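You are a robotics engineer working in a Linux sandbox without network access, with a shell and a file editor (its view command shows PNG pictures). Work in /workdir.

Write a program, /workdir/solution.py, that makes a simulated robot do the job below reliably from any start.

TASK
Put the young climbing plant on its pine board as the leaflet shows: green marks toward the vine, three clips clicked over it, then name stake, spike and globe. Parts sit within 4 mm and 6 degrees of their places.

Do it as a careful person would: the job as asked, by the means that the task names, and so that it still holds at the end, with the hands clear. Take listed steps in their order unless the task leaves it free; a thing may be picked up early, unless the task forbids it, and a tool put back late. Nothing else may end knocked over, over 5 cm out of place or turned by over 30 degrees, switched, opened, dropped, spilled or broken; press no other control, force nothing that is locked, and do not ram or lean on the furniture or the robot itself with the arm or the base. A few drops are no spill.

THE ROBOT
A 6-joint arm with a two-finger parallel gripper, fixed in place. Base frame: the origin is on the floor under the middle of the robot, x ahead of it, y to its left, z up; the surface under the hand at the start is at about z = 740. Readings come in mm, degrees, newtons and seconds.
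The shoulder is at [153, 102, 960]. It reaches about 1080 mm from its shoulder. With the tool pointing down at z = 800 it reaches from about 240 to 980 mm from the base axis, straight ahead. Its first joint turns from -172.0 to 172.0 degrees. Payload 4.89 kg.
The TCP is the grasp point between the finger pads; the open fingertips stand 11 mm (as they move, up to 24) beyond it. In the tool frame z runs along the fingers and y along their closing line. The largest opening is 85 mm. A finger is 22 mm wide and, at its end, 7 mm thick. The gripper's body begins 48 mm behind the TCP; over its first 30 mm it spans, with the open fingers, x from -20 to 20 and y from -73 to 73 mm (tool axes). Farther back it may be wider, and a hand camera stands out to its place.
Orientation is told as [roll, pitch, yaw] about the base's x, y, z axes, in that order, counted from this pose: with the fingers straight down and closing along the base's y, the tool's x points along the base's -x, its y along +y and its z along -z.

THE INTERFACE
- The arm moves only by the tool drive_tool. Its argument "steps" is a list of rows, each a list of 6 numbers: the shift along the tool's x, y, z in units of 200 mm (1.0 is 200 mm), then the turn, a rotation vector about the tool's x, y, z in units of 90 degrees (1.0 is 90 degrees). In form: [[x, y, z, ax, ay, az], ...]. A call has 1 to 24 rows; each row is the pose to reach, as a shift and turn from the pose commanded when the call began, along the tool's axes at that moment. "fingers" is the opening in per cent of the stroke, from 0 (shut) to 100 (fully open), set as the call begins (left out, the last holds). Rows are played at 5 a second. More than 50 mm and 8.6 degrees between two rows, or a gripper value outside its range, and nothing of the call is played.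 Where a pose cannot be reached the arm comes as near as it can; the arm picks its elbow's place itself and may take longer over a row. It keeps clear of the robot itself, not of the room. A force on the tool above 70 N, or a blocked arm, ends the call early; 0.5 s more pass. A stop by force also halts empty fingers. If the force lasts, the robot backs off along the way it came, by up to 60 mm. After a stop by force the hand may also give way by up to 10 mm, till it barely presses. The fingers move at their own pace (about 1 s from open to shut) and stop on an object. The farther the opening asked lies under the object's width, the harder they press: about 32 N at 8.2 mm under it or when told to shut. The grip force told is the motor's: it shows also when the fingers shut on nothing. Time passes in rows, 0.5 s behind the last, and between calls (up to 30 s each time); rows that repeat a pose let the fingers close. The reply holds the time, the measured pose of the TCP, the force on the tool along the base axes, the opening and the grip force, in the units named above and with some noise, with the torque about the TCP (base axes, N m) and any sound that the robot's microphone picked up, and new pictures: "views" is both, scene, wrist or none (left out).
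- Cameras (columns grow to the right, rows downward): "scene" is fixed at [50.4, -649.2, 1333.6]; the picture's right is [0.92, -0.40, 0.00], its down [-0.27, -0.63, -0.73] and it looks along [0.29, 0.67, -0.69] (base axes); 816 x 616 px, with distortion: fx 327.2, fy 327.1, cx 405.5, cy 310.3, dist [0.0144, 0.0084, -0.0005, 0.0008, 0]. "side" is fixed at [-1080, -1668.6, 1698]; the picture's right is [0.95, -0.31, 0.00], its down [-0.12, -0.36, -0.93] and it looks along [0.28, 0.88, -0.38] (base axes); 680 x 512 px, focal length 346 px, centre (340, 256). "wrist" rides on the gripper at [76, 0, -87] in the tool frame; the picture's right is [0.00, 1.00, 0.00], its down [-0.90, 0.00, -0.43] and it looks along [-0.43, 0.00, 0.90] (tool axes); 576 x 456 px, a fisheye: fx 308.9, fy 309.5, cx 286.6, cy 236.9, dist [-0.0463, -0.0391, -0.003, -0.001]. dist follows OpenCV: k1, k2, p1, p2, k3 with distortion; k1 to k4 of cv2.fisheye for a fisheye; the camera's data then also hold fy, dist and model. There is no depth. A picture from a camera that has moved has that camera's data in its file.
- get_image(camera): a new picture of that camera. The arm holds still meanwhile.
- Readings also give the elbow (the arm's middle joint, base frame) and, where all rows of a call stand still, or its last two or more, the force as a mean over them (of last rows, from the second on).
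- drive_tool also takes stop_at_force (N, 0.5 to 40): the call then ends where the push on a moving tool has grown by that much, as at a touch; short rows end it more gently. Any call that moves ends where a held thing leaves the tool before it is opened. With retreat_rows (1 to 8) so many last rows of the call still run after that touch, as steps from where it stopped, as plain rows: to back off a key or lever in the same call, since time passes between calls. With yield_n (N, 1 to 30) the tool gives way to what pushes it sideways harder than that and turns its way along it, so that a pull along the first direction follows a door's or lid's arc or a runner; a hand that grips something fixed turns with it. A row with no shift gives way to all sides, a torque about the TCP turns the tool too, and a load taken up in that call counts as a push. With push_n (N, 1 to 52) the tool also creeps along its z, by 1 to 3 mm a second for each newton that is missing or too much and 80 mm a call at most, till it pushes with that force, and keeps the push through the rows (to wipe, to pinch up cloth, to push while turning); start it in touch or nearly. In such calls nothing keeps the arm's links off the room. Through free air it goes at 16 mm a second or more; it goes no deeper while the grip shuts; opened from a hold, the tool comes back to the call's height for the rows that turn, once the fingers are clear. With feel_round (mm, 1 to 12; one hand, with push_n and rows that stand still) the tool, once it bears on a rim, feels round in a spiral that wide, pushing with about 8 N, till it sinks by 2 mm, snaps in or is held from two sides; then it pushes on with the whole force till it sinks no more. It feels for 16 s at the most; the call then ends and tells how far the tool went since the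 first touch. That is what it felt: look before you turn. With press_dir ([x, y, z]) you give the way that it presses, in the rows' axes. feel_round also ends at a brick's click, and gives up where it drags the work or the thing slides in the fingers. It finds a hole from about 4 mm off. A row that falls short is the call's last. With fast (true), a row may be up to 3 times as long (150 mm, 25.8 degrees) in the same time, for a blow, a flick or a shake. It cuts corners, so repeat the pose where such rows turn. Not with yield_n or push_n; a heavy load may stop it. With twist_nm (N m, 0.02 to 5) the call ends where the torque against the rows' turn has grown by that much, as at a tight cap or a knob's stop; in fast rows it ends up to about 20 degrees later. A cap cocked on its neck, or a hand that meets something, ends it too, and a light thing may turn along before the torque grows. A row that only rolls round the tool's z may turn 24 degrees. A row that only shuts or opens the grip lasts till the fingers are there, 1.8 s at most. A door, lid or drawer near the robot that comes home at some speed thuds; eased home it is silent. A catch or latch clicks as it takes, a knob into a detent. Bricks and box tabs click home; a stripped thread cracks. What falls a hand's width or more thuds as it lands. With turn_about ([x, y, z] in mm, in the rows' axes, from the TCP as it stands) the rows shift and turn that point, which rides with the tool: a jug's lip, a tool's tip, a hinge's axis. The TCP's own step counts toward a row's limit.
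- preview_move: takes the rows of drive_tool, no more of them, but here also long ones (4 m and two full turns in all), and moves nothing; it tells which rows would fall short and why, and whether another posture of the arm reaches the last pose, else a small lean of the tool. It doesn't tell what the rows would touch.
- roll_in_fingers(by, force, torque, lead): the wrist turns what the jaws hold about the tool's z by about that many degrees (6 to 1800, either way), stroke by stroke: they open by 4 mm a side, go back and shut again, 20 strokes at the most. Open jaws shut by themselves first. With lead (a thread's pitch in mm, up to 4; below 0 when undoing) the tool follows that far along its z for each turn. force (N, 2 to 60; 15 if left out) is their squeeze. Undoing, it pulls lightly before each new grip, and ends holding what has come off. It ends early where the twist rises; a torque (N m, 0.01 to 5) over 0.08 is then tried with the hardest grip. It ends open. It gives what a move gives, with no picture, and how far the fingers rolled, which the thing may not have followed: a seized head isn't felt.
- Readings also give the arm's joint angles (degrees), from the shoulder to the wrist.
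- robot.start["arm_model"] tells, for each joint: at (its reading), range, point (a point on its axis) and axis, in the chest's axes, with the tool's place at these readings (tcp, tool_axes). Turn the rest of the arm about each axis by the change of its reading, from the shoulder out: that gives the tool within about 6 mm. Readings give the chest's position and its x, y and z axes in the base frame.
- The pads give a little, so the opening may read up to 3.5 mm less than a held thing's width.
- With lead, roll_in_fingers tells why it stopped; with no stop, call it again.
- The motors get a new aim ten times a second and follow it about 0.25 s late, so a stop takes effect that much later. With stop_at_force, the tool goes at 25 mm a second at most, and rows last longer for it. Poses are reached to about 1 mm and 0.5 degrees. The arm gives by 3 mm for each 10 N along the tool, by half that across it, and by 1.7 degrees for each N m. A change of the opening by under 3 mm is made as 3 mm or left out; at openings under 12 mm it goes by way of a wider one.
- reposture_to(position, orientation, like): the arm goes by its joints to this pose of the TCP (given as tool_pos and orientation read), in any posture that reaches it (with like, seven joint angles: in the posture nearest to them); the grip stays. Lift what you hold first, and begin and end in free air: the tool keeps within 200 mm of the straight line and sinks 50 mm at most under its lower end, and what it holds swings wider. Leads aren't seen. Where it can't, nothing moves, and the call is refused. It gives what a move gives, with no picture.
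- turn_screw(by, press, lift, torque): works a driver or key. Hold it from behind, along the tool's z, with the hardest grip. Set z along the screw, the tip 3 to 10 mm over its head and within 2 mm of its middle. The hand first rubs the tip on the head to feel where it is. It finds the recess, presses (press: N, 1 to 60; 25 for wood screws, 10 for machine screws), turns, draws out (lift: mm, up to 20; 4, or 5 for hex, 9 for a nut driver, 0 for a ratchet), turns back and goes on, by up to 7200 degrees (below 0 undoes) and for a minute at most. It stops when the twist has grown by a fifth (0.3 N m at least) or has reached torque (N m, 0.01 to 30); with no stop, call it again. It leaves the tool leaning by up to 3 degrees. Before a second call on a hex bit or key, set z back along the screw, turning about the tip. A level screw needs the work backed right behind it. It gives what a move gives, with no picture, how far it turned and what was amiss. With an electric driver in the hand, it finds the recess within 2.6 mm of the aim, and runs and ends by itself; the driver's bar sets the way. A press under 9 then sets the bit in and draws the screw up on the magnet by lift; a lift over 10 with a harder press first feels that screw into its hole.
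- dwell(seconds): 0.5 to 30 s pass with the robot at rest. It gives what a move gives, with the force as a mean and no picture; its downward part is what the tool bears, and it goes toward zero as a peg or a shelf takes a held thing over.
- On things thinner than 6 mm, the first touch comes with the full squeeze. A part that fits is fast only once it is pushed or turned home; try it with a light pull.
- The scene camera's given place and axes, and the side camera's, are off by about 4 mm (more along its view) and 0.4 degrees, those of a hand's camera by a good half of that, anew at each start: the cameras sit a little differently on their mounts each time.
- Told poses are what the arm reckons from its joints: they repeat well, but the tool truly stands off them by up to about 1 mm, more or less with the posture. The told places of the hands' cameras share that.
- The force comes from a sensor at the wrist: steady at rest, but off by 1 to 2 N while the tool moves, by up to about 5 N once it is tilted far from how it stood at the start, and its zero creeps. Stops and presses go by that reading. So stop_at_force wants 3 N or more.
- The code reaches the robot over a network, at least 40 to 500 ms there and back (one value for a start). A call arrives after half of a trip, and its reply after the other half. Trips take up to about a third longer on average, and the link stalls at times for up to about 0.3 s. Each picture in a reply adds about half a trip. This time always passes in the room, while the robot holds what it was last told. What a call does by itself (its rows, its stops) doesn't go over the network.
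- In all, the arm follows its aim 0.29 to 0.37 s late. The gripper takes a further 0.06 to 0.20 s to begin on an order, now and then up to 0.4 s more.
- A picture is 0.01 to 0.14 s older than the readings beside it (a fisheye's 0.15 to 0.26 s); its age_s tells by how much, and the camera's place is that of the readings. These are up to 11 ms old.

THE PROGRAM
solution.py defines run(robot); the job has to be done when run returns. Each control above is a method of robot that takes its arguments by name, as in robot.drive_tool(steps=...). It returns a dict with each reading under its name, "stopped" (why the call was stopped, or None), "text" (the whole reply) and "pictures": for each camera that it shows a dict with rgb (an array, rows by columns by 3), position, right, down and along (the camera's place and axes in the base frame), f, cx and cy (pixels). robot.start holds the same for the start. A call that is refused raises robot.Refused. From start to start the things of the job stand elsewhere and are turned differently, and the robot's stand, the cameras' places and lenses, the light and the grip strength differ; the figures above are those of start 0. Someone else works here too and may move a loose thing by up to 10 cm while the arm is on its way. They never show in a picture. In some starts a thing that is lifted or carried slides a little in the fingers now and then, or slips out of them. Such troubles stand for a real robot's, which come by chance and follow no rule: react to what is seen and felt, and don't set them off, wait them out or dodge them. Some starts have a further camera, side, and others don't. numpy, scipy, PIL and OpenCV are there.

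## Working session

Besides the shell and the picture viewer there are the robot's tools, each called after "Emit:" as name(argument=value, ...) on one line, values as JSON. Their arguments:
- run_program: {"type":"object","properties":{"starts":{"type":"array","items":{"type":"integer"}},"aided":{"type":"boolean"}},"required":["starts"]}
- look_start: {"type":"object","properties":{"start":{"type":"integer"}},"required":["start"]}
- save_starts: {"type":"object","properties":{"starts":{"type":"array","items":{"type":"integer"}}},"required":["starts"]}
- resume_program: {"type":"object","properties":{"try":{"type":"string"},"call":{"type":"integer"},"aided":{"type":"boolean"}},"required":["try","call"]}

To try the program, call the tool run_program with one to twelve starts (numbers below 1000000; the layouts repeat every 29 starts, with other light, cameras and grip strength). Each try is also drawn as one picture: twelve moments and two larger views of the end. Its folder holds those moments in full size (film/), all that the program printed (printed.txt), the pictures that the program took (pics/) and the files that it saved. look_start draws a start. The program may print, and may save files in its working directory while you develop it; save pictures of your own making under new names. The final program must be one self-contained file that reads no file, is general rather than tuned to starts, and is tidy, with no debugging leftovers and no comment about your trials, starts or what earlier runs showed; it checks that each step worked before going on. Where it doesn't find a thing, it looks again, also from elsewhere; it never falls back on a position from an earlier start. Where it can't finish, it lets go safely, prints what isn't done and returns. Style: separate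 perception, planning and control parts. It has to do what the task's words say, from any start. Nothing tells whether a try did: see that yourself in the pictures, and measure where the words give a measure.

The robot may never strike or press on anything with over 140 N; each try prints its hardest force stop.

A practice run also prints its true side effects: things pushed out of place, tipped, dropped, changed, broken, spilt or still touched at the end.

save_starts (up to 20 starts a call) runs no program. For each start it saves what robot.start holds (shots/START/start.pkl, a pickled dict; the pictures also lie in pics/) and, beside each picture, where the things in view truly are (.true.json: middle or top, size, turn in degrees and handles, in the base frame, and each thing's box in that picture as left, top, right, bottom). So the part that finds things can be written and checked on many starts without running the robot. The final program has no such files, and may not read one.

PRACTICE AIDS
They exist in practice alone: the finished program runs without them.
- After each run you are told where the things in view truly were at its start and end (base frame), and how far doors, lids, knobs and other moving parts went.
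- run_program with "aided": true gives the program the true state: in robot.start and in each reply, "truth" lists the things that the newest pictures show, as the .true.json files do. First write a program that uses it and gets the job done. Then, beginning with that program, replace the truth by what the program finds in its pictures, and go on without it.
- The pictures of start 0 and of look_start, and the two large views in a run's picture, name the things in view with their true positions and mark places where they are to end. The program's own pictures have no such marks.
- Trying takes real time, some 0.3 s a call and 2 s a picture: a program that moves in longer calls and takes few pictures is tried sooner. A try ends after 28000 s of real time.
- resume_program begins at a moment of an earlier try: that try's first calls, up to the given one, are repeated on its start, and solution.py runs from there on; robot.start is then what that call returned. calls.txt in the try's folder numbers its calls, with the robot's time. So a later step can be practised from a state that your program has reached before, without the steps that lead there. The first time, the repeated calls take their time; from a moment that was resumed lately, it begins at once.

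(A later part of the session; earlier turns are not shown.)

```bash
cd /workdir && cat src/70_handling.py src/90_job.py
```

```text
# ======================================================================================
# Control: looking, picking and placing
# ======================================================================================

# Views for a close look: distance, heading and lean. The heading counts from a part's own where it has a front.
CLOSE_VIEWS = {"pot": [(220, 30, 0), (200, -50, 20)], "board": [(260, 0, 0)], "plant": [(250, 35, 25)],
               "clip": [(190, 0, -10)], "stake": [(190, -40, 20), (190, 40, 20)],
               "spike": [(210, 40, 10)], "globe": [(220, 40, 10)]}
# Views for a second look at a part in the pot; the heading counts from the pot's.
SIDE_VIEWS = [(215, 45, 35), (215, -45, 35)]
# Headings, from its bearing, and leans of the views round a spot where a part may lie in any way.
ROUND_VIEWS = [(65, 20), (0, -15), (-65, 20)]


class Handler:
    """Moves the hand about, keeps the scene up to date from its camera, and picks and places parts."""

    def __init__(self, robot):
        self.arm = Arm(robot)
        self.planner = Planner(Kinematics(robot.start))
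        self.scene = Scene()
        self.origin, self.last_known = None, {}
        self.lens = Lens(self.arm.pose.inverse() @ camera_pose(robot.start["pictures"]["wrist"]))

    @property
    def world(self):
        """The planner, up to date with the scene."""
        self.planner.learn(self.scene)
        return self.planner

    @property
    def known_world(self):
        """A planner that takes no heed of parts that are unaccounted for."""
        world = self.world.supposing(self.world.load)
        world.floor = MAT_TOP
        return world

    def travel(self, goal, opening=None):
        """Goes to a pose round the obstacles. False where there is no way."""
        narrowing = opening is not None and opening < self.arm.opening - 1
        if narrowing:
            self.arm.grip(opening)
        if self.world.floor > max(MAT_TOP, self.arm.aim.p[2] - 30):
            self.rise()
        rows = self.world.path(self.arm.aim, goal, max(self.arm.opening, opening or 0))
        if rows is None:
            return False
        options = {} if opening is None or narrowing else {"fingers": opening / 0.85}
        if not self.arm.play(rows + [goal], **options):
            raise Trouble("the arm was held up")
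        return True

    def rise(self):
        """Takes the hand up above everything, as straight as the known obstacles allow."""
        world, aim = self.known_world, self.arm.aim
        for reach, swing in ((np.clip(flat(aim.p), 400, 620), 0), (480, 0), (480, -25), (480, 25)):
            yaw = bearing(aim.p) + swing
            goal = Pose(reach * heading(yaw) + 1260 * Z, tool_axes(yaw))
            rows = world.room(goal, self.arm.opening) > 20 and world.path(aim, goal, self.arm.opening)
            if rows and self.arm.play(rows + [goal]):
                return
        raise Trouble("found no way up")

    def back_out(self):
        """Goes back the way it came till the hand has room."""
        world = self.known_world
        self.arm.retrace(lambda pose: world.room(pose, self.arm.opening, plenty=13) > 12)

    def withdraw(self):
        """Draws the hand slowly out from under whatever may lean on it."""
        goal = withdrawal(self.known_world, self.arm.aim, self.arm.opening)
        if goal is None:
            self.back_out()
        else:
            self.arm.line(goal, 12, stop_at_force=7)

    def shed_plant(self):
        """Rises over an open part of the mat, and lays the plant down there for as long as it comes up on the hand."""
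        arm, world = self.arm, self.known_world
        for high, low, aside in shedding_ways(world):
            up = arm.aim.shifted(170 * Z)
            if world.room_along([arm.aim, up, up], arm.opening) > 0:
                arm.line(up, 12)
            arm.play(world.path(arm.aim, high, arm.opening) or [], 15)
            first = arm.picture("scene"), arm.pose.p
            arm.line(arm.aim.shifted(120 * Z), 15)
            if not leaves_move_along(first, (arm.picture("scene"), arm.pose.p)):
                return
            arm.line(low, 12, stop_at_force=7)
            arm.line(Pose((*aside.p[:2], arm.aim.p[2]), aside.R), 12, stop_at_force=7, fingers=100 * (arm.opening < 40))

    def look(self, target=None):
        """A picture from here, in which the held part is refitted and the other parts are checked."""
        view = View(self.arm.picture(), self.lens, self.arm.pose, self.arm.opening)
        if self.scene.held:
            self.scene.weigh(view)
        if self.scene.mat is not None:
            self.scene.follow(view, target)
        return view

    def look_at(self, point, distance, yaw, lean, target=None):
        """A picture of a point from the best free viewpoint near the wished one; None where there is none."""
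        opening = None if self.scene.held else 85
        poses = viewpoints(self.world, point, distance, yaw, lean, opening or self.arm.opening)
        poses = (pose for pose in poses if target in (None, "pot") or self.scene.in_sight(target, pose(CAMERA_PLACE), point))
        for pose in itertools.islice(poses, 4):
            if self.travel(pose, opening):
                return self.look(target)
        return None

    def survey(self, swing=0.0):
        """Pictures of the whole mat from above."""
        mat = self.scene.mat
        sides = sorted((-300, -100, 100, 300), reverse=bool(mat.local(self.arm.aim.p)[1] > 0))
        views = [self.look_at(mat((130, side, 0)), 530, mat.yaw + swing, 0) for side in sides]
        return [view for view in views if view]

    def look_round(self, name, point):
        """Pictures of a point from three sides."""
        distance = 190 + 0.8 * SHAPES[kind_of(name)].reach
        views = [self.look_at(point, distance, bearing(point) + yaw, lean) for yaw, lean in ROUND_VIEWS]
        return [view for view in views if view]

    def search(self, name):
        """Finds a part anywhere on the bench, looking again from other directions while it stays hidden."""
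        scene = self.scene
        for swing in (0, -40, 40):
            views = self.survey(swing)
            if views and (scene.find(name, views) or name != "pot" and scene.find_fallen(name, views)):
                return
            if name in self.last_known:
                point = self.last_known.pop(name)
                views = self.look_round(name, point)
                if views and scene.refind(name, views, point):
                    return
        raise Trouble(f"could not find the {name}")

    def look_closely(self, name):
        """The usual close pictures of a part, and whether they all show it at its believed pose."""
        scene, views = self.scene, []
        in_pot = name in scene.potted or name == "pot" and scene.potted
        for distance, yaw, lean in SIDE_VIEWS if in_pot else CLOSE_VIEWS[kind_of(name)]:
            pose, point = scene.poses["pot" if in_pot else name], scene.landmark(name)
            front = pose.yaw if in_pot or name in ("plant", "stake") and pose.tilt < 30 else bearing(point)
            view = self.look_at(point, distance, front + yaw, lean, name)
            if view is not None:
                views.append(view)
                if not scene.track(name, views):
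                    return [view], False
        return views, bool(views)

    def locate(self, name, thorough=False):
        """Close pictures that agree on where a part is; follows it where it has been moved or has fallen."""
        scene = self.scene
        for _ in range(5):
            if name not in scene.poses:
                self.search(name)
            point = scene.landmark(name)
            views, seen = self.look_closely(name)
            if seen and scene.is_plain(name) and not thorough:
                return views
            if name in scene.potted:
                scene.potted.remove(name)
            if not seen and views and scene.find(name, views, point) and flat(scene.landmark(name) - point) > 12:
                continue
            views += self.look_round(name, point)
            if not (views and scene.refind(name, views, point)):
                self.search(name)
            elif flat(scene.landmark(name) - point) < 50:
                return views
        raise Trouble(f"could not get a clear look at the {name}")

    def options(self, name, grasps):
        """Ways to take a part; one in the pot only as it was put in."""
        part = self.scene.poses[name]
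        if name not in self.scene.potted:
            return pick_options(self.world, name, part, grasps)
        front = seat_of(name, self.scene.poses).R[:, 0]
        return [option for option in pick_options(self.world, name, part, grasps, PARTS) if (part @ option[0]).R[:, 0] @ front > 0.97]

    def pick(self, name, views, options):
        """Grasps and lifts a part. False, with the hand clear and empty, where it wasn't there as expected."""
        scene, arm = self.scene, self.arm
        for stance, grasp, _ in options[:4]:
            planned = scene.poses[name]
            if self.travel(planned @ stance @ grasp.standoff, grasp.spread):
                break
        else:
            raise Trouble(f"found no way to the {name}")
        if not scene.track(name, views + [self.look(name)], 3.0) or planned.gap_to(scene.poses[name])[0] > 6:
            return False
        part, standoff = scene.poses[name] @ stance, arm.aim
        tool = part @ grasp.pose
        if self.world.supposing(**{name: None}).room(tool, grasp.spread, ["floor", *scene.potted, "pot"]) < 0:
            return False
        arm.settle(tool.toward(part @ grasp.standoff, 0.35))
        arm.line(tool, 5, stop_at_force=5)
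        if arm.pose.gap_to(tool)[0] > 3 or not -grasp.give < arm.grip(grasp.shut) - grasp.width < 2.5:
            arm.grip(grasp.spread)
            arm.line(standoff, 12)
            return False
        arm.watch_grip(grasp.shut)
        scene.lifted(name, grasp.pose.inverse())
        self.origin = part
        if not arm.line(lift_of(self.world, arm.aim, upward_of(name, part), arm.opening), 10):
            raise Trouble(f"the {name} did not come up")
        self.look()
        return True

    def take(self, name):
        """Picks a part up in a grasp that can seat it, first shifting it or its neighbour where need be."""
        misses = 0
        for _ in range(7):
            views = self.locate(name, thorough=misses > 1)
            seat = seat_of(name, self.scene.poses)
            options = self.options(name, [grasp for grasp in GRASPS[kind_of(name)] if entry_room(self.world, name, seat, grasp) > 0])
            if best_room(options) < ROOMY and self.make_room(name, best_room(options), views):
                continue
            if not options:
                raise Trouble(f"the {name} cannot be grasped where it is")
            if self.pick(name, views, options):
                return
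            misses += 1
        raise Trouble(f"could not pick up the {name}")

    def make_room(self, name, room, views=None):
        """Tries to move a hemmed-in or fallen part, or else its neighbour, to a better place. False where that would not help."""
        scene = self.scene
        other = name not in scene.potted and part_to_shift(self.world, name, scene.loose, room)
        if other:
            views = views if views and other == name else self.locate(other)
            options = shifting_options(self.world, other, scene.poses[other])
            if options and self.pick(other, views, options):
                self.set_aside()
        return bool(other)

    def set_aside(self):
        """Stands the held part up, or lays it on a free spot, or else back where it was."""
        scene, name = self.scene, self.scene.held
        for seat in itertools.islice(standing_seats(self.world, name, scene.hold, self.arm.opening), 6):
            if self.travel(self.tool_for(seat @ STOWING.outside[0])):
                return self.insert(STOWING, lambda view: seat, potted=False)
        spots = free_spots(self.world, scene.poses["pot"], name, scene.hold) if name in CLIPS + ROUND else ()
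        if not any(self.put_down(spot) for spot in itertools.chain(itertools.islice(spots, 6), [self.origin])):
            raise Trouble(f"found no place to put down the {name}")

    def put_down(self, spot):
        """Lowers the held part till it bears, and lets go. False where the way isn't free."""
        scene, arm = self.scene, self.arm
        upward = upward_of(scene.held, spot)
        if not self.travel(self.tool_for(spot.shifted(50 * upward))):
            return False
        self.look()
        if self.world.supposing().room(self.tool_for(spot), arm.opening + 14, ["floor"]) < 1:
            return False
        arm.settle(self.tool_for(spot.shifted(35 * upward)))
        arm.line(self.tool_for(spot), 5, stop_at_force=4)
        arm.release(arm.opening + 14)
        scene.released(arm.pose @ scene.hold)
        arm.line(arm.aim.backed(55), 12)
        return True

    def tool_for(self, part):
        """The tool pose that brings the held part to a pose."""
        return part @ self.scene.hold.inverse()

    def insert(self, entry, sight, potted=True):
        """From the first pose of an entry, leads the held part to the seat that `sight` gives, and lets go of it there."""
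        scene, arm = self.scene, self.arm
        seat = sight(self.look())
        for pose in entry.outside[1:]:
            arm.settle(self.tool_for(seat @ pose))
        for nudge in entry.nudges:
            seat = sight(self.look())
            passed = [self.tool_for(seat @ entry.outside[-1].shifted(nudge))]
            arm.settle(passed[0])
            for pose in entry.inside:
                if not arm.line(self.tool_for(seat @ pose.shifted(nudge)), 4, stop_at_force=4.5):
                    break
                passed.append(arm.aim)
            if self.is_home(seat, entry, sight):
                part = arm.pose @ scene.hold
                arm.release(arm.opening + entry.slack)
                scene.released(part, potted)
                arm.line(entry.way_out(arm.aim, seat), 12)
                return
            for pose in passed[::-1]:
                arm.line(pose, 6)
        raise Trouble(f"the {scene.held} does not go in")

    def is_home(self, seat, entry, sight):
        """Whether the held part has gone deep enough; a clip is looked at for that."""
        if self.scene.held not in CLIPS:
            return entry.home[0] < seat.local((self.arm.pose @ self.scene.hold).p)[2] < entry.home[1]
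        x, y, z = sight(self.look()).local((self.arm.pose @ self.scene.hold).p)
        return x > -4.5 and abs(y) < 2 and abs(z) < 3


# ======================================================================================
# The job
# ======================================================================================

class Job(Handler):
    """The steps of the leaflet, each checked before the next."""

    def __init__(self, robot):
        super().__init__(robot)
        self.done = []

    def find_bench(self):
        """Rises above everything and finds the mat and the parts."""
        arm, scene, views = self.arm, self.scene, []
        arm.line(Pose((*arm.aim.p[:2], max(1200, arm.aim.p[2])), arm.aim.R), 30, fingers=100)
        first = float(np.clip(bearing(arm.aim.p), -35, 55))
        for yaw in [first] + sorted((-40, 10, 60), key=lambda yaw: abs(yaw - first))[1:]:
            if self.travel(Pose(500 * heading(yaw) + 1260 * Z, tool_axes(yaw))):
                views.append(self.look())
                mat, score = find_mat(views)
                if score > 0.7:
                    break
        if not views or score < 0.35:
            raise Trouble("could not find the mat")
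        self.lens.cast = colour_cast(views, mat)
        scene.mat = mat
        views = self.survey()
        self.lens.centre_on_pads(views)
        scene.fit_mat(views, 12.0)
        self.lens.cast = colour_cast(views, scene.mat)
        missing = [name for name in PARTS if not scene.find(name, views)]
        for name in missing:
            if name in UNSEEN_FLOORS:
                self.search(name)
        self.locate("pot")

    def turn_pot(self):
        """Turns the pot by its rim till the arm can reach every step of the job."""
        arm, scene = self.arm, self.scene
        for _ in range(5):
            pot = scene.poses["pot"]
            goal = best_pot_pose(self.world, pot)
            shift, turn = pot.gap_to(goal)
            if shift < 8 and turn < 3.5:
                return
            stroke = rim_stroke(self.world, pot, goal)
            if stroke is None or not self.travel(stroke[0].backed(55), RIM_SPREAD):
                raise Trouble("found no way to turn the pot")
            if scene.track("pot", [self.look("pot")]) and pot.gap_to(scene.poses["pot"])[0] < 4:
                arm.line(stroke[0], 6, stop_at_force=5)
                if 2 < arm.grip(0) < 9:
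                    held = arm.pose.inverse() @ pot
                    arm.play(stroke[1:] + stroke[-1:])
                    scene.place("pot", arm.pose @ held)
                arm.grip(RIM_SPREAD)
                arm.line(arm.aim.backed(55), 15)
            self.locate("pot")
        raise Trouble("the pot would not turn")

    def clear_round_pot(self):
        """Moves those parts into the open that would be hard to take once board and plant stand in the pot."""
        poses = self.scene.poses
        for name in CLIPS + ROUND:
            for _ in range(3):
                if name not in poses or flat(poses[name].p - poses["pot"].p) > 260:
                    break
                room = best_room(pick_options(once_planted(self.world, poses["pot"]), name, poses[name], GRASPS[kind_of(name)]))
                if room >= ROOMY or not self.make_room(name, room):
                    break

    def sight_seat(self, name, view):
        """The seat of a part, from a fresh fit of what it goes into."""
        scene, parent = self.scene, parent_of(name)
        seen = scene.track("pot", [view], 3.0)
        if parent != "pot":
            seen = scene.track(parent, [view], 4.0)
        if not seen:
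            raise Moved(f"the {parent} is not where it was")
        return seat_of(name, scene.poses)

    def seat(self, name):
        """Takes a part, puts it in its place and looks whether it sits there; a crooked one is set a second time."""
        scene, entry = self.scene, ENTRIES[kind_of(name)]
        for again in (False, True):
            if name in scene.potted and self.sits(name):
                return
            if scene.held != name:
                self.take(name)
            if not self.travel(self.tool_for(seat_of(name, scene.poses) @ entry.outside[0])):
                raise Trouble(f"found no way to bring the {name} to the pot")
            self.insert(entry, functools.partial(self.sight_seat, name))
        if not self.sits(name):
            print(f"The {name} may sit crooked.")

    def sits(self, name):
        """Whether a part that has been let go in the pot is within its tolerance, by one view or, in doubt, by more."""
        scene, views = self.scene, []
        for wish in [None] + SIDE_VIEWS:
            view = self.look(name) if wish is None else self.look_at(scene.landmark(name), wish[0], scene.poses["pot"].yaw + wish[1], wish[2], name)
            if view is None:
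                continue
            scene.track("pot", [view], 3.0)
            if parent_of(name) != "pot":
                scene.track(parent_of(name), [view], 4.0)
            if scene.track(name, views + [view]):
                views.append(view)
                shift, turn = misfit(name, scene.poses)
                if name in CLIPS + ROUND or shift < 3.8 and turn < (3.5 if len(views) == 1 else 5.0):
                    return True
        if not views:
            self.last_known[name] = scene.landmark(name)
            scene.forget(name)
            raise Trouble(f"the {name} is not in its place")
        return False

    def easiest_clip(self, name):
        """Gives the name of the next clip to the loose one that is easiest to take."""
        def ease(other):
            rooms = [[room for _, _, room in self.options(other, grasps)] for grasps in (GRASPS["clip"], SHIFTING_GRASPS["clip"][:6])]
            return 2 * min(max(rooms[0], default=0), 10) + min(max(rooms[1], default=0), 10)

        loose = [other for other in CLIPS if other in self.scene.poses and other not in self.scene.potted]
        if name in loose:
            self.scene.swap(name, max(loose, key=ease))

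    def click(self, name):
        """Squeezes a seated clip and the board together till the clip snaps home."""
        scene, pinch = self.scene, PINCHES[name]
        for checked in (False, True, True):
            if not self.travel(seat_of(name, scene.poses) @ pinch.standoff, pinch.spread):
                raise Trouble(f"found no way to squeeze {name}")
            view = self.look()
            self.sight_seat(name, view)
            if (scene.track(name, [view], 3.0) or checked) and self.squeeze(pinch_pose(name, scene.poses), pinch):
                return scene.place(name, seat_of(name, scene.poses))
            self.sits(name)
        raise Trouble(f"{name} did not click")

    def squeeze(self, tool, pinch):
        """Goes in from the standoff, squeezes harder step by step and comes out again. Whether a snap was heard."""
        arm = self.arm
        standoff, heard = arm.aim, len(arm.sounds)
        arm.settle(tool.backed(30))
        arm.line(tool, 5, stop_at_force=5)
        for depth in (3.5, 7, 10.5, 14) if arm.pose.gap_to(tool)[0] < 3 else ():
            if not arm.has_heard("snap", heard):
                arm.grip(pinch.width - depth)
        arm.grip(pinch.spread)
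        arm.line(standoff, 12)
        return arm.has_heard("snap", heard)

    def fit_clip(self, name):
        if name not in self.scene.potted:
            if self.scene.held != name:
                self.easiest_clip(name)
            self.seat(name)
        self.click(name)

    def attempt(self, label, step, *names):
        """Runs a step; after trouble, gets clear and runs it again."""
        for remaining in (3, 2, 1, 0):
            try:
                step(*names)
                self.done.append(label)
                return
            except Trouble as trouble:
                print(f"{label}: {trouble}")
                if not remaining:
                    raise
                self.recover(trouble)

    def recover(self, trouble):
        """Gets clear after trouble and brings the scene up to date."""
        scene = self.scene
        if isinstance(trouble, Dropped):
            return self.get_clear_of_dropped()
        self.back_out()
        if "pot" in scene.poses:
            self.locate("pot")
            if isinstance(trouble, Moved) and assembly_room(self.world, scene.poses["pot"]) < 0:
                if scene.held:
                    self.set_aside()
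                self.turn_pot()

    def get_clear_of_dropped(self):
        """Draws the hand away from a part that has left the fingers, and notes where to look for that."""
        arm, scene, name = self.arm, self.scene, self.scene.held
        last = arm.pose @ scene.hold
        seat = seat_of(name, scene.poses) if parent_of(name) in scene.poses else None
        seated = seat is not None and flat(last.p - seat.p) < 6
        scene.released(seat if seated else None, seated)
        self.last_known[name] = np.append(last(SHAPES[kind_of(name)].centre)[:2], MAT_TOP + 40)
        if name in ("board", "plant") and not seated:
            self.withdraw()
            if name == "plant":
                self.shed_plant()
        else:
            arm.grip(GRASPS[kind_of(name)][0].width + ENTRIES[kind_of(name)].slack)
            self.back_out()

    def work(self):
        self.attempt("look", self.find_bench)
        self.attempt("pot", self.turn_pot)
        self.attempt("clearing", self.clear_round_pot)
        for name in PARTS[1:]:
            self.attempt(name, self.fit_clip if name in CLIPS else self.seat, name)

    def stand_clear(self):
        """Puts down whatever is still held, and takes the hand up and away."""
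        for step in (self.back_out, self.set_aside, self.rise):
            try:
                if self.scene.held or step != self.set_aside:
                    step()
            except Dropped:
                self.scene.released(None)
            except Trouble as trouble:
                print(f"Standing clear: {trouble}")


def run(robot):
    job = Job(robot)
    try:
        job.work()
    except Trouble:
        print("Not done:", ", ".join(name for name in PARTS[1:] if name not in job.done))
    job.stand_clear()
```

```bash
cd /workdir && cat src/10_geometry.py src/20_parts.py src/40_arm.py
```

```text
import copy
import functools
import itertools
import math

import cv2
import numpy as np
from scipy import ndimage
from scipy.spatial import ConvexHull, cKDTree
from scipy.spatial.transform import Rotation

# ======================================================================================
# Geometry (millimetres and degrees throughout)
# ======================================================================================

X, Y, Z = np.eye(3)
TOOL_DOWN = np.diag([-1.0, 1.0, -1.0])


def unit(v):
    v = np.asarray(v, float)
    return v / np.linalg.norm(v, axis=-1, keepdims=True)


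def wrap(angle):
    return (angle + 180.0) % 360.0 - 180.0


def heading(yaw):
    return np.array([math.cos(math.radians(yaw)), math.sin(math.radians(yaw)), 0.0])


def bearing(v):
    return math.degrees(math.atan2(v[1], v[0]))


def flat(v):
    return float(math.hypot(v[0], v[1]))


def rot_x(angle):
    c, s = math.cos(math.radians(angle)), math.sin(math.radians(angle))
    return np.array([[1, 0, 0], [0, c, -s], [0, s, c]])


def rot_y(angle):
    c, s = math.cos(math.radians(angle)), math.sin(math.radians(angle))
    return np.array([[c, 0, s], [0, 1, 0], [-s, 0, c]])


def rot_z(angle):
    c, s = math.cos(math.radians(angle)), math.sin(math.radians(angle))
    return np.array([[c, -s, 0], [s, c, 0], [0, 0, 1]])


def rot_vec(vector):
    return cv2.Rodrigues(np.radians(np.asarray(vector, float)))[0]


def vec_of(rotation):
    return Rotation.from_matrix(rotation).as_rotvec(degrees=True)


def tool_axes(yaw, lean=0.0, roll=0.0):
    """Fingers pointing down, leaned forward along yaw, then rolled about themselves."""
    return rot_z(yaw) @ rot_y(-lean) @ TOOL_DOWN @ rot_z(roll)


class Pose:
    """A rigid frame: origin p, axes as the columns of R."""

    def __init__(self, p=(0, 0, 0), R=None):
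        self.p = np.array(p, float)
        self.R = np.eye(3) if R is None else np.array(R, float)

    @staticmethod
    def upright(x, y, z, yaw=0.0):
        return Pose((x, y, z), rot_z(yaw))

    def __matmul__(self, other):
        return Pose(self.p + self.R @ other.p, self.R @ other.R)

    def __call__(self, points):
        return np.asarray(points, float) @ self.R.T + self.p

    def local(self, points):
        return (np.asarray(points, float) - self.p) @ self.R

    def inverse(self):
        return Pose(-self.R.T @ self.p, self.R.T)

    def shifted(self, by):
        return Pose(self.p + by, self.R)

    def backed(self, distance):
        """Drawn back along the frame's own z."""
        return self.shifted(-distance * self.R[:, 2])

    def nudged(self, six):
        """Shifted along and turned about the frame's own axes."""
        return self @ Pose(six[:3], rot_vec(six[3:]))

    def toward(self, other, share):
        turn = vec_of(self.R.T @ other.R)
        return Pose(self.p + share * (other.p - self.p), self.R @ rot_vec(share * turn))

    def gap_to(self, other):
        cosine = (np.trace(self.R.T @ other.R) - 1) / 2
        return float(np.linalg.norm(other.p - self.p)), math.degrees(math.acos(np.clip(cosine, -1, 1)))

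    def steps_to(self, other, step):
        """Evenly spaced poses up to another, at most `step` apart and turning gently."""
        shift, turn = self.gap_to(other)
        count = max(1, math.ceil(shift / step), math.ceil(turn / min(8.3, step / 2)))
        return [self.toward(other, (k + 1) / count) for k in range(count)]

    @property
    def yaw(self):
        return bearing(self.R[:, 0])

    @property
    def tilt(self):
        return math.degrees(math.acos(np.clip(self.R[2, 2], -1, 1)))


def spaced(corners, step):
    """Points along a polyline, at most `step` apart."""
    corners = np.asarray(corners, float)
    runs = [np.linspace(a, b, max(1, math.ceil(np.linalg.norm(b - a) / step)), endpoint=False)
            for a, b in zip(corners, corners[1:])]
    return np.vstack(runs + [corners[-1:]])


def box_points(low, high, step):
    axes = [np.linspace(a, b, math.ceil((b - a) / step) + 1) for a, b in zip(low, high)]
    return np.stack(np.meshgrid(*axes), axis=-1).reshape(-1, 3)


def ring_points(radius, z, count, centre=(0, 0)):
    turn = np.linspace(0, 2 * np.pi, count, endpoint=False)
    return np.column_stack([centre[0] + radius * np.cos(turn), centre[1] + radius * np.sin(turn), np.full(count, float(z))])


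def extruded(outline, low, high, axis=2):
    """The corners of a convex outline drawn out along an axis."""
    return np.vstack([np.insert(np.array(outline, float), axis, level, axis=1) for level in (low, high)])


def turned(profile, count=24):
    """The corners of a convex body of revolution about z, from (radius, z) pairs."""
    return np.vstack([ring_points(radius, z, count) for radius, z in profile])


def rod(a, b, radius):
    """The corners of a round rod."""
    along = unit(np.subtract(b, a))
    side = unit(np.cross(along, Y if abs(along[1]) < 0.8 else X))
    ring = ring_points(radius, 0, 10) @ np.array([side, np.cross(along, side), along])
    return np.vstack([ring + a, ring + b])


def skin(pieces, step):
    """Points about `step` apart on the faces of convex pieces."""
    points = []
    for piece in pieces:
        for a, b, c in piece[ConvexHull(piece).simplices]:
            count = math.ceil(1.5 * max(np.linalg.norm(a - b), np.linalg.norm(a - c), np.linalg.norm(b - c)) / step)
            u, v = np.triu_indices(count + 1)
            points.append(a + np.outer(u, b - a) / count + np.outer(count - v, c - a) / count)
    points = np.vstack(list(pieces) + points)
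    return points[np.unique(np.round(points / step), axis=0, return_index=True)[1]]


class Blob:
    """An obstacle: points that each stand for a small ball, grouped in cells for speed."""

    CELL = 30.0

    def __init__(self, points, radius):
        self.points = np.asarray(points, float)
        self.radius = np.broadcast_to(np.asarray(radius, float), len(self.points))
        self.centre = (self.points.min(axis=0) + self.points.max(axis=0)) / 2
        self.reach = np.linalg.norm(self.points - self.centre, axis=1).max() + self.radius.max()
        self.cell = np.unique(np.round(self.points / self.CELL), axis=0, return_inverse=True)[1].ravel()
        members = [self.cell == cell for cell in range(self.cell.max() + 1)]
        self.hubs = np.array([self.points[member].mean(axis=0) for member in members])
        spans = np.linalg.norm(self.points - self.hubs[self.cell], axis=1) + self.radius
        self.spans = np.array([spans[member].max() for member in members])
        self.tree, self.frame = cKDTree(self.points), Pose()

    def placed(self, pose):
        other = copy.copy(self)
        other.points, other.centre, other.hubs = pose(self.points), pose(self.centre), pose(self.hubs)
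        other.frame = pose @ self.frame
        return other

    def joined(self, other):
        return Blob(np.vstack([self.points, other.points]), np.r_[self.radius, other.radius])

    def distance(self, points):
        gap, index = self.tree.query(self.frame.local(points))
        return gap - self.radius[index]

    def least(self, distance, limit):
        """The least value of a distance function on this obstacle, or `limit` where that is lower."""
        near = (distance(self.hubs) - self.spans < limit)[self.cell]
        return min(limit, (distance(self.points[near]) - self.radius[near]).min()) if near.any() else limit


# ======================================================================================
# The kit: shapes of its parts, and where each belongs
# ======================================================================================
# Mat: origin in the middle of its top, x away from the robot; it carries wooden holders.
# Pot: origin under its middle, x from the round hole toward the board's slot.
# Board: origin at its tip, z toward its top, green marks on the -x face.
# Plant: origin under the root plug, the vine on the +x side.
# Clip: origin in its middle, the tab on the -x side, the arms toward +x.
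# Stake, spike, globe: origin at the tip, z up; the stake's plate faces -x.

MAT_TOP, MAT_THICK, MAT_HALF = 749.0, 9.0, (160.0, 420.0)
POT_RIM, POT_RADIUS, SOIL = 125.0, 77.0, 109.0
NOTCHES = (145.0, 215.0, 285.0)
BOARD_IN_POT = Pose((30, 0, 30))
PLANT_IN_POT = Pose((-16, 0, 62))
STAKE_IN_POT = Pose((-30, 47.2, 75))
SPIKE_IN_POT = Pose((-28.6, -47.2, 55))
GLOBE_IN_SPIKE = Pose((0, 0, 40))
STAKE_IN_HOLDER = Pose((-91, -350, 4))
CLIP_HOME = -13.0
CLIPS = ("clip 1", "clip 2", "clip 3")
ROUND = ("spike", "globe")
PARTS = ("pot", "board", "plant") + CLIPS + ("stake",) + ROUND

VINE = [(10, 0, 50), (24.5, 0, 70), (35, 0, 84), (36.3, 0, 104), (36.3, 0, 200), (36, 0, 285)]
STALKS = [[(30, 0, 80), (31, 10, 91), (33, 22, 104), (34, 34, 114), (36, 48, 125)],
          [(36, 0, 218), (36, 10, 226), (35, 21, 235), (33, 32, 240), (33, 44, 244)],
          [(36, 0, 285), (34, 6, 297), (32, 13, 305), (31, 21, 312)],
          [(30, 0, 80), (31, -10, 91), (32, -20, 101), (36, -30, 109), (41, -41, 116)],
          [(36, 0, 148), (35, -10, 158), (34, -21, 170), (33, -32, 179), (34, -49, 190)],
          [(36, 0, 285), (35, -8, 291), (34, -18, 299), (33, -27, 304), (32, -40, 308)]]
# Each leaf: base, tip, reach of its upper half, reach of its lower half, bow of its midrib.
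LEAVES = [[(36, 48, 127), (19, 120, 78), (-3, 16, 22), (-25.5, -14, -17), (2, 0, 3)],
          [(33, 44, 244), (19, 127, 181), (-6, 20, 25), (-31.5, -16, -17.5), (2, 0, 6)],
          [(30.5, 21.5, 312.5), (22, 67.5, 335), (-1, -6.5, 13.5), (-15, 3.5, -11.5), (0, -4.5, 0)],
          [(41, -40, 117.5), (36, -109, 79), (-2, -14.5, 22.5), (-25, 7, -15), (2, -1, 5)],
          [(34.5, -49.5, 191), (23, -128, 140), (-6, -13, 26), (-31, 15, -22), (2.5, 0, 5)],
          [(32, -40, 308), (20, -117, 260), (-2, -14.5, 26.5), (-28, 15.5, -18), (0, 0, 4.5)]]


def kind_of(name):
    return name.split()[0]


def parent_of(name):
    """What a part is put into."""
    return "board" if name in CLIPS else "spike" if name == "globe" else "pot"


def seat_of(name, poses):
    """Where a part belongs, given the pot and what is in it so far."""
    pot = poses["pot"]
    if name in CLIPS:
        return poses["board"] @ Pose((CLIP_HOME, 0, NOTCHES[CLIPS.index(name)]))
    if name in ROUND:
        seat = Pose(poses["spike"](GLOBE_IN_SPIKE.p) if name == "globe" else pot(SPIKE_IN_POT.p), pot.R)
        return seat @ Pose(R=rot_z(-21))
    return pot @ {"board": BOARD_IN_POT, "plant": PLANT_IN_POT, "stake": STAKE_IN_POT}[name]


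def misfit(name, poses):
    """How far a part is from its place, and by how much it is turned."""
    error = seat_of(name, poses).inverse() @ poses[name]
    return float(np.linalg.norm(error.p)), error.tilt if name in ROUND else Pose().gap_to(error)[1]


def leaf_lines(leaf, count=11):
    """The midrib and the two edges of a leaf."""
    base, tip, upper, lower, bow = np.array(leaf, float)
    s = np.linspace(0, 1, count)[:, None]
    width = np.abs(np.sin(np.pi * s ** 0.8)) ** 0.9
    midrib = base + s * (tip - base) + 4 * s * (1 - s) * bow
    return midrib, midrib + width * upper, midrib + width * lower


def leaf_points(leaf):
    midrib, upper, lower = leaf_lines(leaf, 19)
    return np.vstack([spaced(rib, 6.0) for rib in zip(upper, midrib, lower)])


def board_pieces():
    levels = [(0, 7), (16, 15)]
    for notch in NOTCHES:
        levels += [(notch - 8.75, 15), (notch - 8.75, 13), (notch + 8.75, 13), (notch + 8.75, 15)]
    levels += [(400, 15)]
    pieces = []
    for low, high in zip(levels, levels[1:]):
        if high[0] > low[0]:
            cuts = spaced([low, high], 32.0)
            pieces += [extruded([(-u, a), (u, a), (v, b), (-v, b)], -6, 6, 0) for (a, u), (b, v) in zip(cuts, cuts[1:])]
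    return pieces


def clip_pieces():
    half = [[(-7, 6), (-7, 12), (-2.5, 16.6), (-0.5, 16.6), (-0.5, 9.3), (-3.5, 6)],
            [(-0.5, 9.3), (-0.5, 16.6), (6.3, 16.6), (6.3, 9.3)],
            [(6.3, 13.3), (6.3, 16.6), (21, 16.6), (21, 13.3)]]
    outlines = [[(-21, -6), (-21, 6), (-3.5, 6), (-3.5, -6)]] + half + [np.array(outline) * (1, -1) for outline in half]
    return [extruded(outline, -7, 7) for outline in outlines]


def leaf_pieces(leaf):
    midrib, upper, lower = leaf_lines(leaf, 7)
    return [np.vstack([midrib, edge, midrib + (0.3, 0, 0.3)]) for edge in (upper, lower)]


def pot_walls():
    profile = [(75, 0, SOIL), (76, 0, SOIL), (72.5, 0, POT_RIM - 2), (72.5, 0, POT_RIM), (POT_RADIUS, 0, POT_RIM)]
    ribs = [np.array(profile) @ rot_z(yaw).T for yaw in range(0, 361, 15)]
    return [turned([(60, 0), (72, SOIL)])] + [np.vstack(pair) for pair in zip(ribs, ribs[1:])]


def patch(x, y, half_x, half_y, z, height=0.05):
    """A flat rectangle, such as the mouth of a slot, or a block."""
    return extruded([(x + u * half_x, y + v * half_y) for u in (-1, 1) for v in (-1, 1)], z, z + height)


def disc(x, y, radius, z):
    return turned([(radius, z), (radius, z + 0.05)], 24 + int(radius) // 2) + (x, y, 0)


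def coloured(colour, pieces):
    return [(colour, piece) for piece in pieces]


PLUG = turned([(20, 0), (25.8, 51)], 36)
BALL = turned([(24 * math.sin(a), 72 - 24 * math.cos(a)) for a in np.radians(np.arange(7.5, 180, 15))])
MARKS = [extruded([(u * 12, notch + v * 5.75) for u in (-1, 1) for v in (-1, 1)], -6.05, -6, 0)
         for notch in NOTCHES]
HOLES = [patch(30.1, 0, 6.7, 15.7, SOIL), disc(-16.1, 0, 26.5, SOIL),
         patch(-30, 47.2, 3.75, 7.75, SOIL), disc(-28.6, -47.2, 12.65, SOIL)]
HOLDERS = [patch(-110, 90, 24, 6, 0, 12), patch(-110, 330, 24, 6, 0, 12), patch(-91, -350, 12, 17, 0, 22),
           turned([(31.5, 0), (31.5, 20)]) + (31, 251, 0), turned([(17, 0), (17, 34)]) + (40, -190, 0),
           turned([(14.5, 0), (14.5, 30)]) + (40, -291, 0)]
PIECES = {
    "holders": coloured("wood", HOLDERS),
    "open pads": coloured("dark", [patch(0, side * 43.6, 11, 0.72, -24.9, 37) for side in (-1, 1)]),
    "mat": [("grey", patch(0, 0, *MAT_HALF, -0.05))],
    "pot": coloured("hole", HOLES) + [("soil", disc(0, 0, 73.5, SOIL))] + coloured("wall", pot_walls()),
    "board": coloured("pale", board_pieces()) + coloured("green", MARKS),
    "plant": ([("dark", PLUG)] + coloured("green", [rod(a, b, 2.8) for a, b in zip(VINE, VINE[1:])])
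              + coloured("leaf", [piece for leaf in LEAVES for piece in leaf_pieces(leaf)])),
    "clip": coloured("green", clip_pieces()),
    "stake": coloured("pale", [extruded([(-2, 0), (2, 0), (6, 5), (6, 60), (-6, 60), (-6, 5)], -1, 1, 0),
                               extruded([(-23, 60), (23, 60), (23, 88), (-23, 88)], -1, 1, 0)]),
    "spike": coloured("clay", [turned([(3.5, 0), (4.3, 2), (11.5, 56)]), turned([(14, 55.5), (15, 57), (15, 77), (14, 78)])]),
    "globe": coloured("blue", [turned([(4.5, 0), (6.5, 3), (6.7, 50)]), BALL]),
}

BLOBS = {name: Blob(skin([piece for _, piece in PIECES[name]], 4.5), 0.5) for name in ("clip", "stake", "spike", "globe")}
BLOBS["board"] = Blob(skin(board_pieces(), 7.0), 1.0)
BLOBS["pot"] = (Blob(turned(np.linspace((60, 0), (72, SOIL), 12), 44), 1.0)
                .joined(Blob(turned([(74, POT_RIM - 9), (75, POT_RIM - 2)], 80), 2.0)))
FOLIAGE = (Blob(np.vstack([spaced(stalk, 4.0) for stalk in STALKS]), 2.0)
           .joined(Blob(np.vstack([leaf_points(leaf) for leaf in LEAVES]), 0.0)))
BLOBS["plant"] = Blob(skin([PLUG], 7.0), 0.5).joined(Blob(spaced(VINE, 4.0), 3.2)).joined(FOLIAGE)
HOLDER_BLOBS = [Blob(skin([holder], 6.0), 1.0) for holder in HOLDERS]


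# ======================================================================================
# Planning: the arm's kinematics and the hand's shape
# ======================================================================================

class Kinematics:
    """Closed-form kinematics of the arm in its elbow-up posture."""

    UPPER, FORE, SIDE, WRIST, TOOL = 425.0, 392.1, 134.0, 100.0, 242.1
    LOW = np.array([-160.0, -80.0, 9.0, -55.0, 10.0, -170.0])
    HIGH = np.array([160.0, 100.0, 161.0, 268.0, 162.0, 170.0])
    RADII = np.array([85.0, 65.0, 50.0, 46.0, 46.0, 45.0])

    def __init__(self, start):
        self.hub = np.array(start["chest position"], float) + start["arm_model"]["point"][0]

    def joints(self, pose, give=0.0):
        """The joint angles for a pose of the TCP, or None where it is out of reach even with the limits widened by `give`."""
        along = pose.R[:, 2]
        wrist = pose.p - self.TOOL * along - self.hub
        if flat(wrist) < self.SIDE + 40 - give:
            return None
        q1 = bearing(wrist) - math.degrees(math.asin(self.SIDE / flat(wrist)))
        out, left = heading(q1), heading(q1 + 90)
        q5 = math.degrees(math.acos(np.clip(along @ left, -1, 1)))
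        pitch = math.atan2(-(along @ out), -along[2])
        r = wrist @ out - self.WRIST * math.cos(pitch)
        h = wrist[2] + self.WRIST * math.sin(pitch)
        cosine = (r * r + h * h - self.UPPER ** 2 - self.FORE ** 2) / (2 * self.UPPER * self.FORE)
        if abs(cosine) > 1 + give / 1000:
            return None
        cosine = min(cosine, 1.0)
        q3 = math.acos(cosine)
        q2 = math.atan2(r, h) - math.atan2(self.FORE * math.sin(q3), self.UPPER + self.FORE * cosine)
        pivot = out * math.cos(pitch) - Z * math.sin(pitch)
        q6 = math.atan2(pose.R[:, 1] @ pivot, -(pose.R[:, 0] @ pivot))
        q = np.array([q1, math.degrees(q2), math.degrees(q3), math.degrees(q2 + q3 - pitch), q5, math.degrees(q6)])
        return q if np.all(q >= self.LOW - give) and np.all(q <= self.HIGH + give) else None

    def _chain(self, q):
        out, left = heading(q[0]), heading(q[0] + 90)
        q2, q3, q4, q5 = np.radians(q[1:5])
        elbow = self.hub + self.UPPER * (out * math.sin(q2) + Z * math.cos(q2))
        fore = elbow + self.FORE * (out * math.sin(q2 + q3) + Z * math.cos(q2 + q3))
        pitch = q2 + q3 - q4
        pivot = out * math.cos(pitch) - Z * math.sin(pitch)
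        along = -math.sin(q5) * (out * math.sin(pitch) + Z * math.cos(pitch)) + math.cos(q5) * left
        return left, elbow, fore, pivot, along, fore + self.SIDE * left + self.WRIST * pivot

    def pose(self, q):
        _, _, _, pivot, along, wrist = self._chain(q)
        side = pivot[[1, 2, 0]] * along[[2, 0, 1]] - pivot[[2, 0, 1]] * along[[1, 2, 0]]
        return Pose(wrist + self.TOOL * along, np.array([-pivot, side, along]).T @ rot_z(q[5]))

    def links(self, q):
        """Capsules round the links: base, upper arm, forearm and the three of the wrist."""
        left, elbow, fore, pivot, along, wrist = self._chain(q)
        knuckle = fore + self.SIDE * left
        return Capsules([(self.hub - 260 * Z, self.hub + 20 * Z), (self.hub + 138 * left, elbow + 138 * left),
                         (elbow + 7 * left, fore + 7 * left), (fore - 15 * left, knuckle),
                         (knuckle - 25 * pivot, wrist), (wrist - 25 * along, wrist + 75 * along)], self.RADII)


class Capsules:
    """Line segments, each with a radius."""

    def __init__(self, ends, radii):
        self.ends, self.radii = np.array(ends), radii
        self.starts, self.runs = self.ends[:, 0], self.ends[:, 1] - self.ends[:, 0]
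        self.squares = np.sum(self.runs ** 2, axis=1)

    def gaps(self, points):
        """How far each point lies outside each capsule."""
        along = points @ self.runs.T - np.sum(self.starts * self.runs, axis=1)
        share = np.minimum(np.maximum(along / self.squares, 0), 1)
        direct = np.sum(points ** 2, axis=1)[:, None] - 2 * points @ self.starts.T + np.sum(self.starts ** 2, axis=1)
        return np.sqrt(np.abs(direct - share * (2 * along - share * self.squares))) - self.radii


class Prism:
    """A convex outline in a plane of the tool frame, drawn out to both sides of that plane."""

    def __init__(self, outline, across, half):
        outline = cv2.convexHull(np.array(outline, np.float32))[:, 0].astype(float)
        plane = [axis for axis in range(3) if axis != across]
        edges = np.roll(outline, -1, axis=0) - outline
        normals = unit(np.column_stack([edges[:, 1], -edges[:, 0]]))
        self.normals = np.zeros((len(outline), 3))
        self.normals[:, plane] = normals
        self.offsets = np.sum(normals * outline, axis=1)
        self.across, self.half = across, half
        self.corners = np.zeros((2, len(outline), 3))
        self.corners[:, :, plane] = outline
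        self.corners[:, :, across] = [[-half], [half]]
        self.corners = self.corners.reshape(-1, 3)


def round_bar(a, b, radius):
    """The outline of a flat link with round ends."""
    turn = np.radians(np.arange(0, 360, 45) + 22.5)
    ring = 1.04 * radius * np.column_stack([np.cos(turn), np.sin(turn)])
    return np.vstack([ring + a, ring + b])


class Hand:
    """The gripper and its camera as convex pieces in the tool frame, for one opening."""

    _known = {}

    def __init__(self, opening):
        half = opening / 2
        swing = math.asin((half - 5.7) / 57.5)
        self.tip = self.tip_at(opening)
        knuckle = np.array([half + 7.5, self.tip - 44.5])
        outer = knuckle + (18.0, -6.5)
        drive = math.radians(39.8 - 7.4) - swing
        crank = np.array([30.6 + 31.8 * math.cos(drive), -83.5 + 31.8 * math.sin(drive)])
        pad = [(half, self.tip), (half + 8, self.tip), (half + 14, self.tip - 7),
               (half + 14, self.tip - 38), (half, self.tip - 38)]
        finger = [(np.vstack([round_bar(knuckle, outer, 6.5), [(half + 8, self.tip - 16), (half + 14, self.tip - 16)]]), 13.5),
                  (round_bar(knuckle, (13.2, -77.5), 6.5), 19.5),
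                  (round_bar(outer, crank, 7.0), 13.5),
                  (round_bar(crank, (30.6, -83.5), 7.0), 9.0)]
        self.pads = [Prism(np.array(pad) * (side, 1), 0, 11.0) for side in (-1, 1)]
        self.rest = [Prism(outline * (side, 1), 0, width) for outline, width in finger for side in (-1, 1)]
        self.rest += [Prism([(-20, -50), (20, -50), (43, -78), (43, -100), (-43, -100), (-43, -78)], 0, 20.0),
                      Prism([(-20, -72), (20, -72), (38, -100), (38, -150), (-38, -150), (-38, -100)], 1, 27.0),
                      Prism([(-20, -72), (20, -72), (38, -100), (38, -150), (-38, -150), (-38, -100)], 0, 27.0),
                      Prism([(-57, -79), (-28, -79), (-28, -126), (-57, -126)], 1, 20.0),
                      Prism([(64, -95), (89, -81), (100, -104), (75, -118)], 1, 16.0),
                      Prism([(36, -117), (72, -101), (76, -111), (36, -128)], 1, 7.0)]
        self.camera = self.rest[-2]
        pieces = self.pads + self.rest
        self.normals = np.vstack([piece.normals for piece in pieces])
        self.offsets = np.concatenate([piece.offsets for piece in pieces])
        self.first = np.cumsum([0] + [len(piece.offsets) for piece in pieces[:-1]])
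        self.across, self.halves = [piece.across for piece in pieces], np.array([piece.half for piece in pieces])
        self.pad_corners = np.vstack([piece.corners for piece in self.pads])
        self.corners = np.vstack([piece.corners for piece in pieces])
        self.tips = skin([piece.corners for piece in self.pads], 5.0)
        self.in_view = [piece.corners for piece in self.pads + self.rest[:-2]]

    def shape(self):
        return Shape(coloured("hand", self.in_view))

    @staticmethod
    def tip_at(opening):
        """How far the fingertips stand beyond the TCP."""
        return -33.2 + math.sqrt(57.5 ** 2 - (opening / 2 - 5.7) ** 2)

    @classmethod
    def at(cls, opening):
        key = int(round(np.clip(opening, 0, 85)))
        if key not in cls._known:
            cls._known[key] = cls(key)
        return cls._known[key]

    def distance(self, points):
        """How far points lie outside the hand, never overrated."""
        beside = np.maximum.reduceat(self.normals @ points.T - self.offsets[:, None], self.first)
        above = np.abs(points.T[self.across]) - self.halves[:, None]
        return np.where((beside > 0) & (above > 0), np.sqrt(beside ** 2 + above ** 2), np.maximum(beside, above)).min(axis=0)
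```

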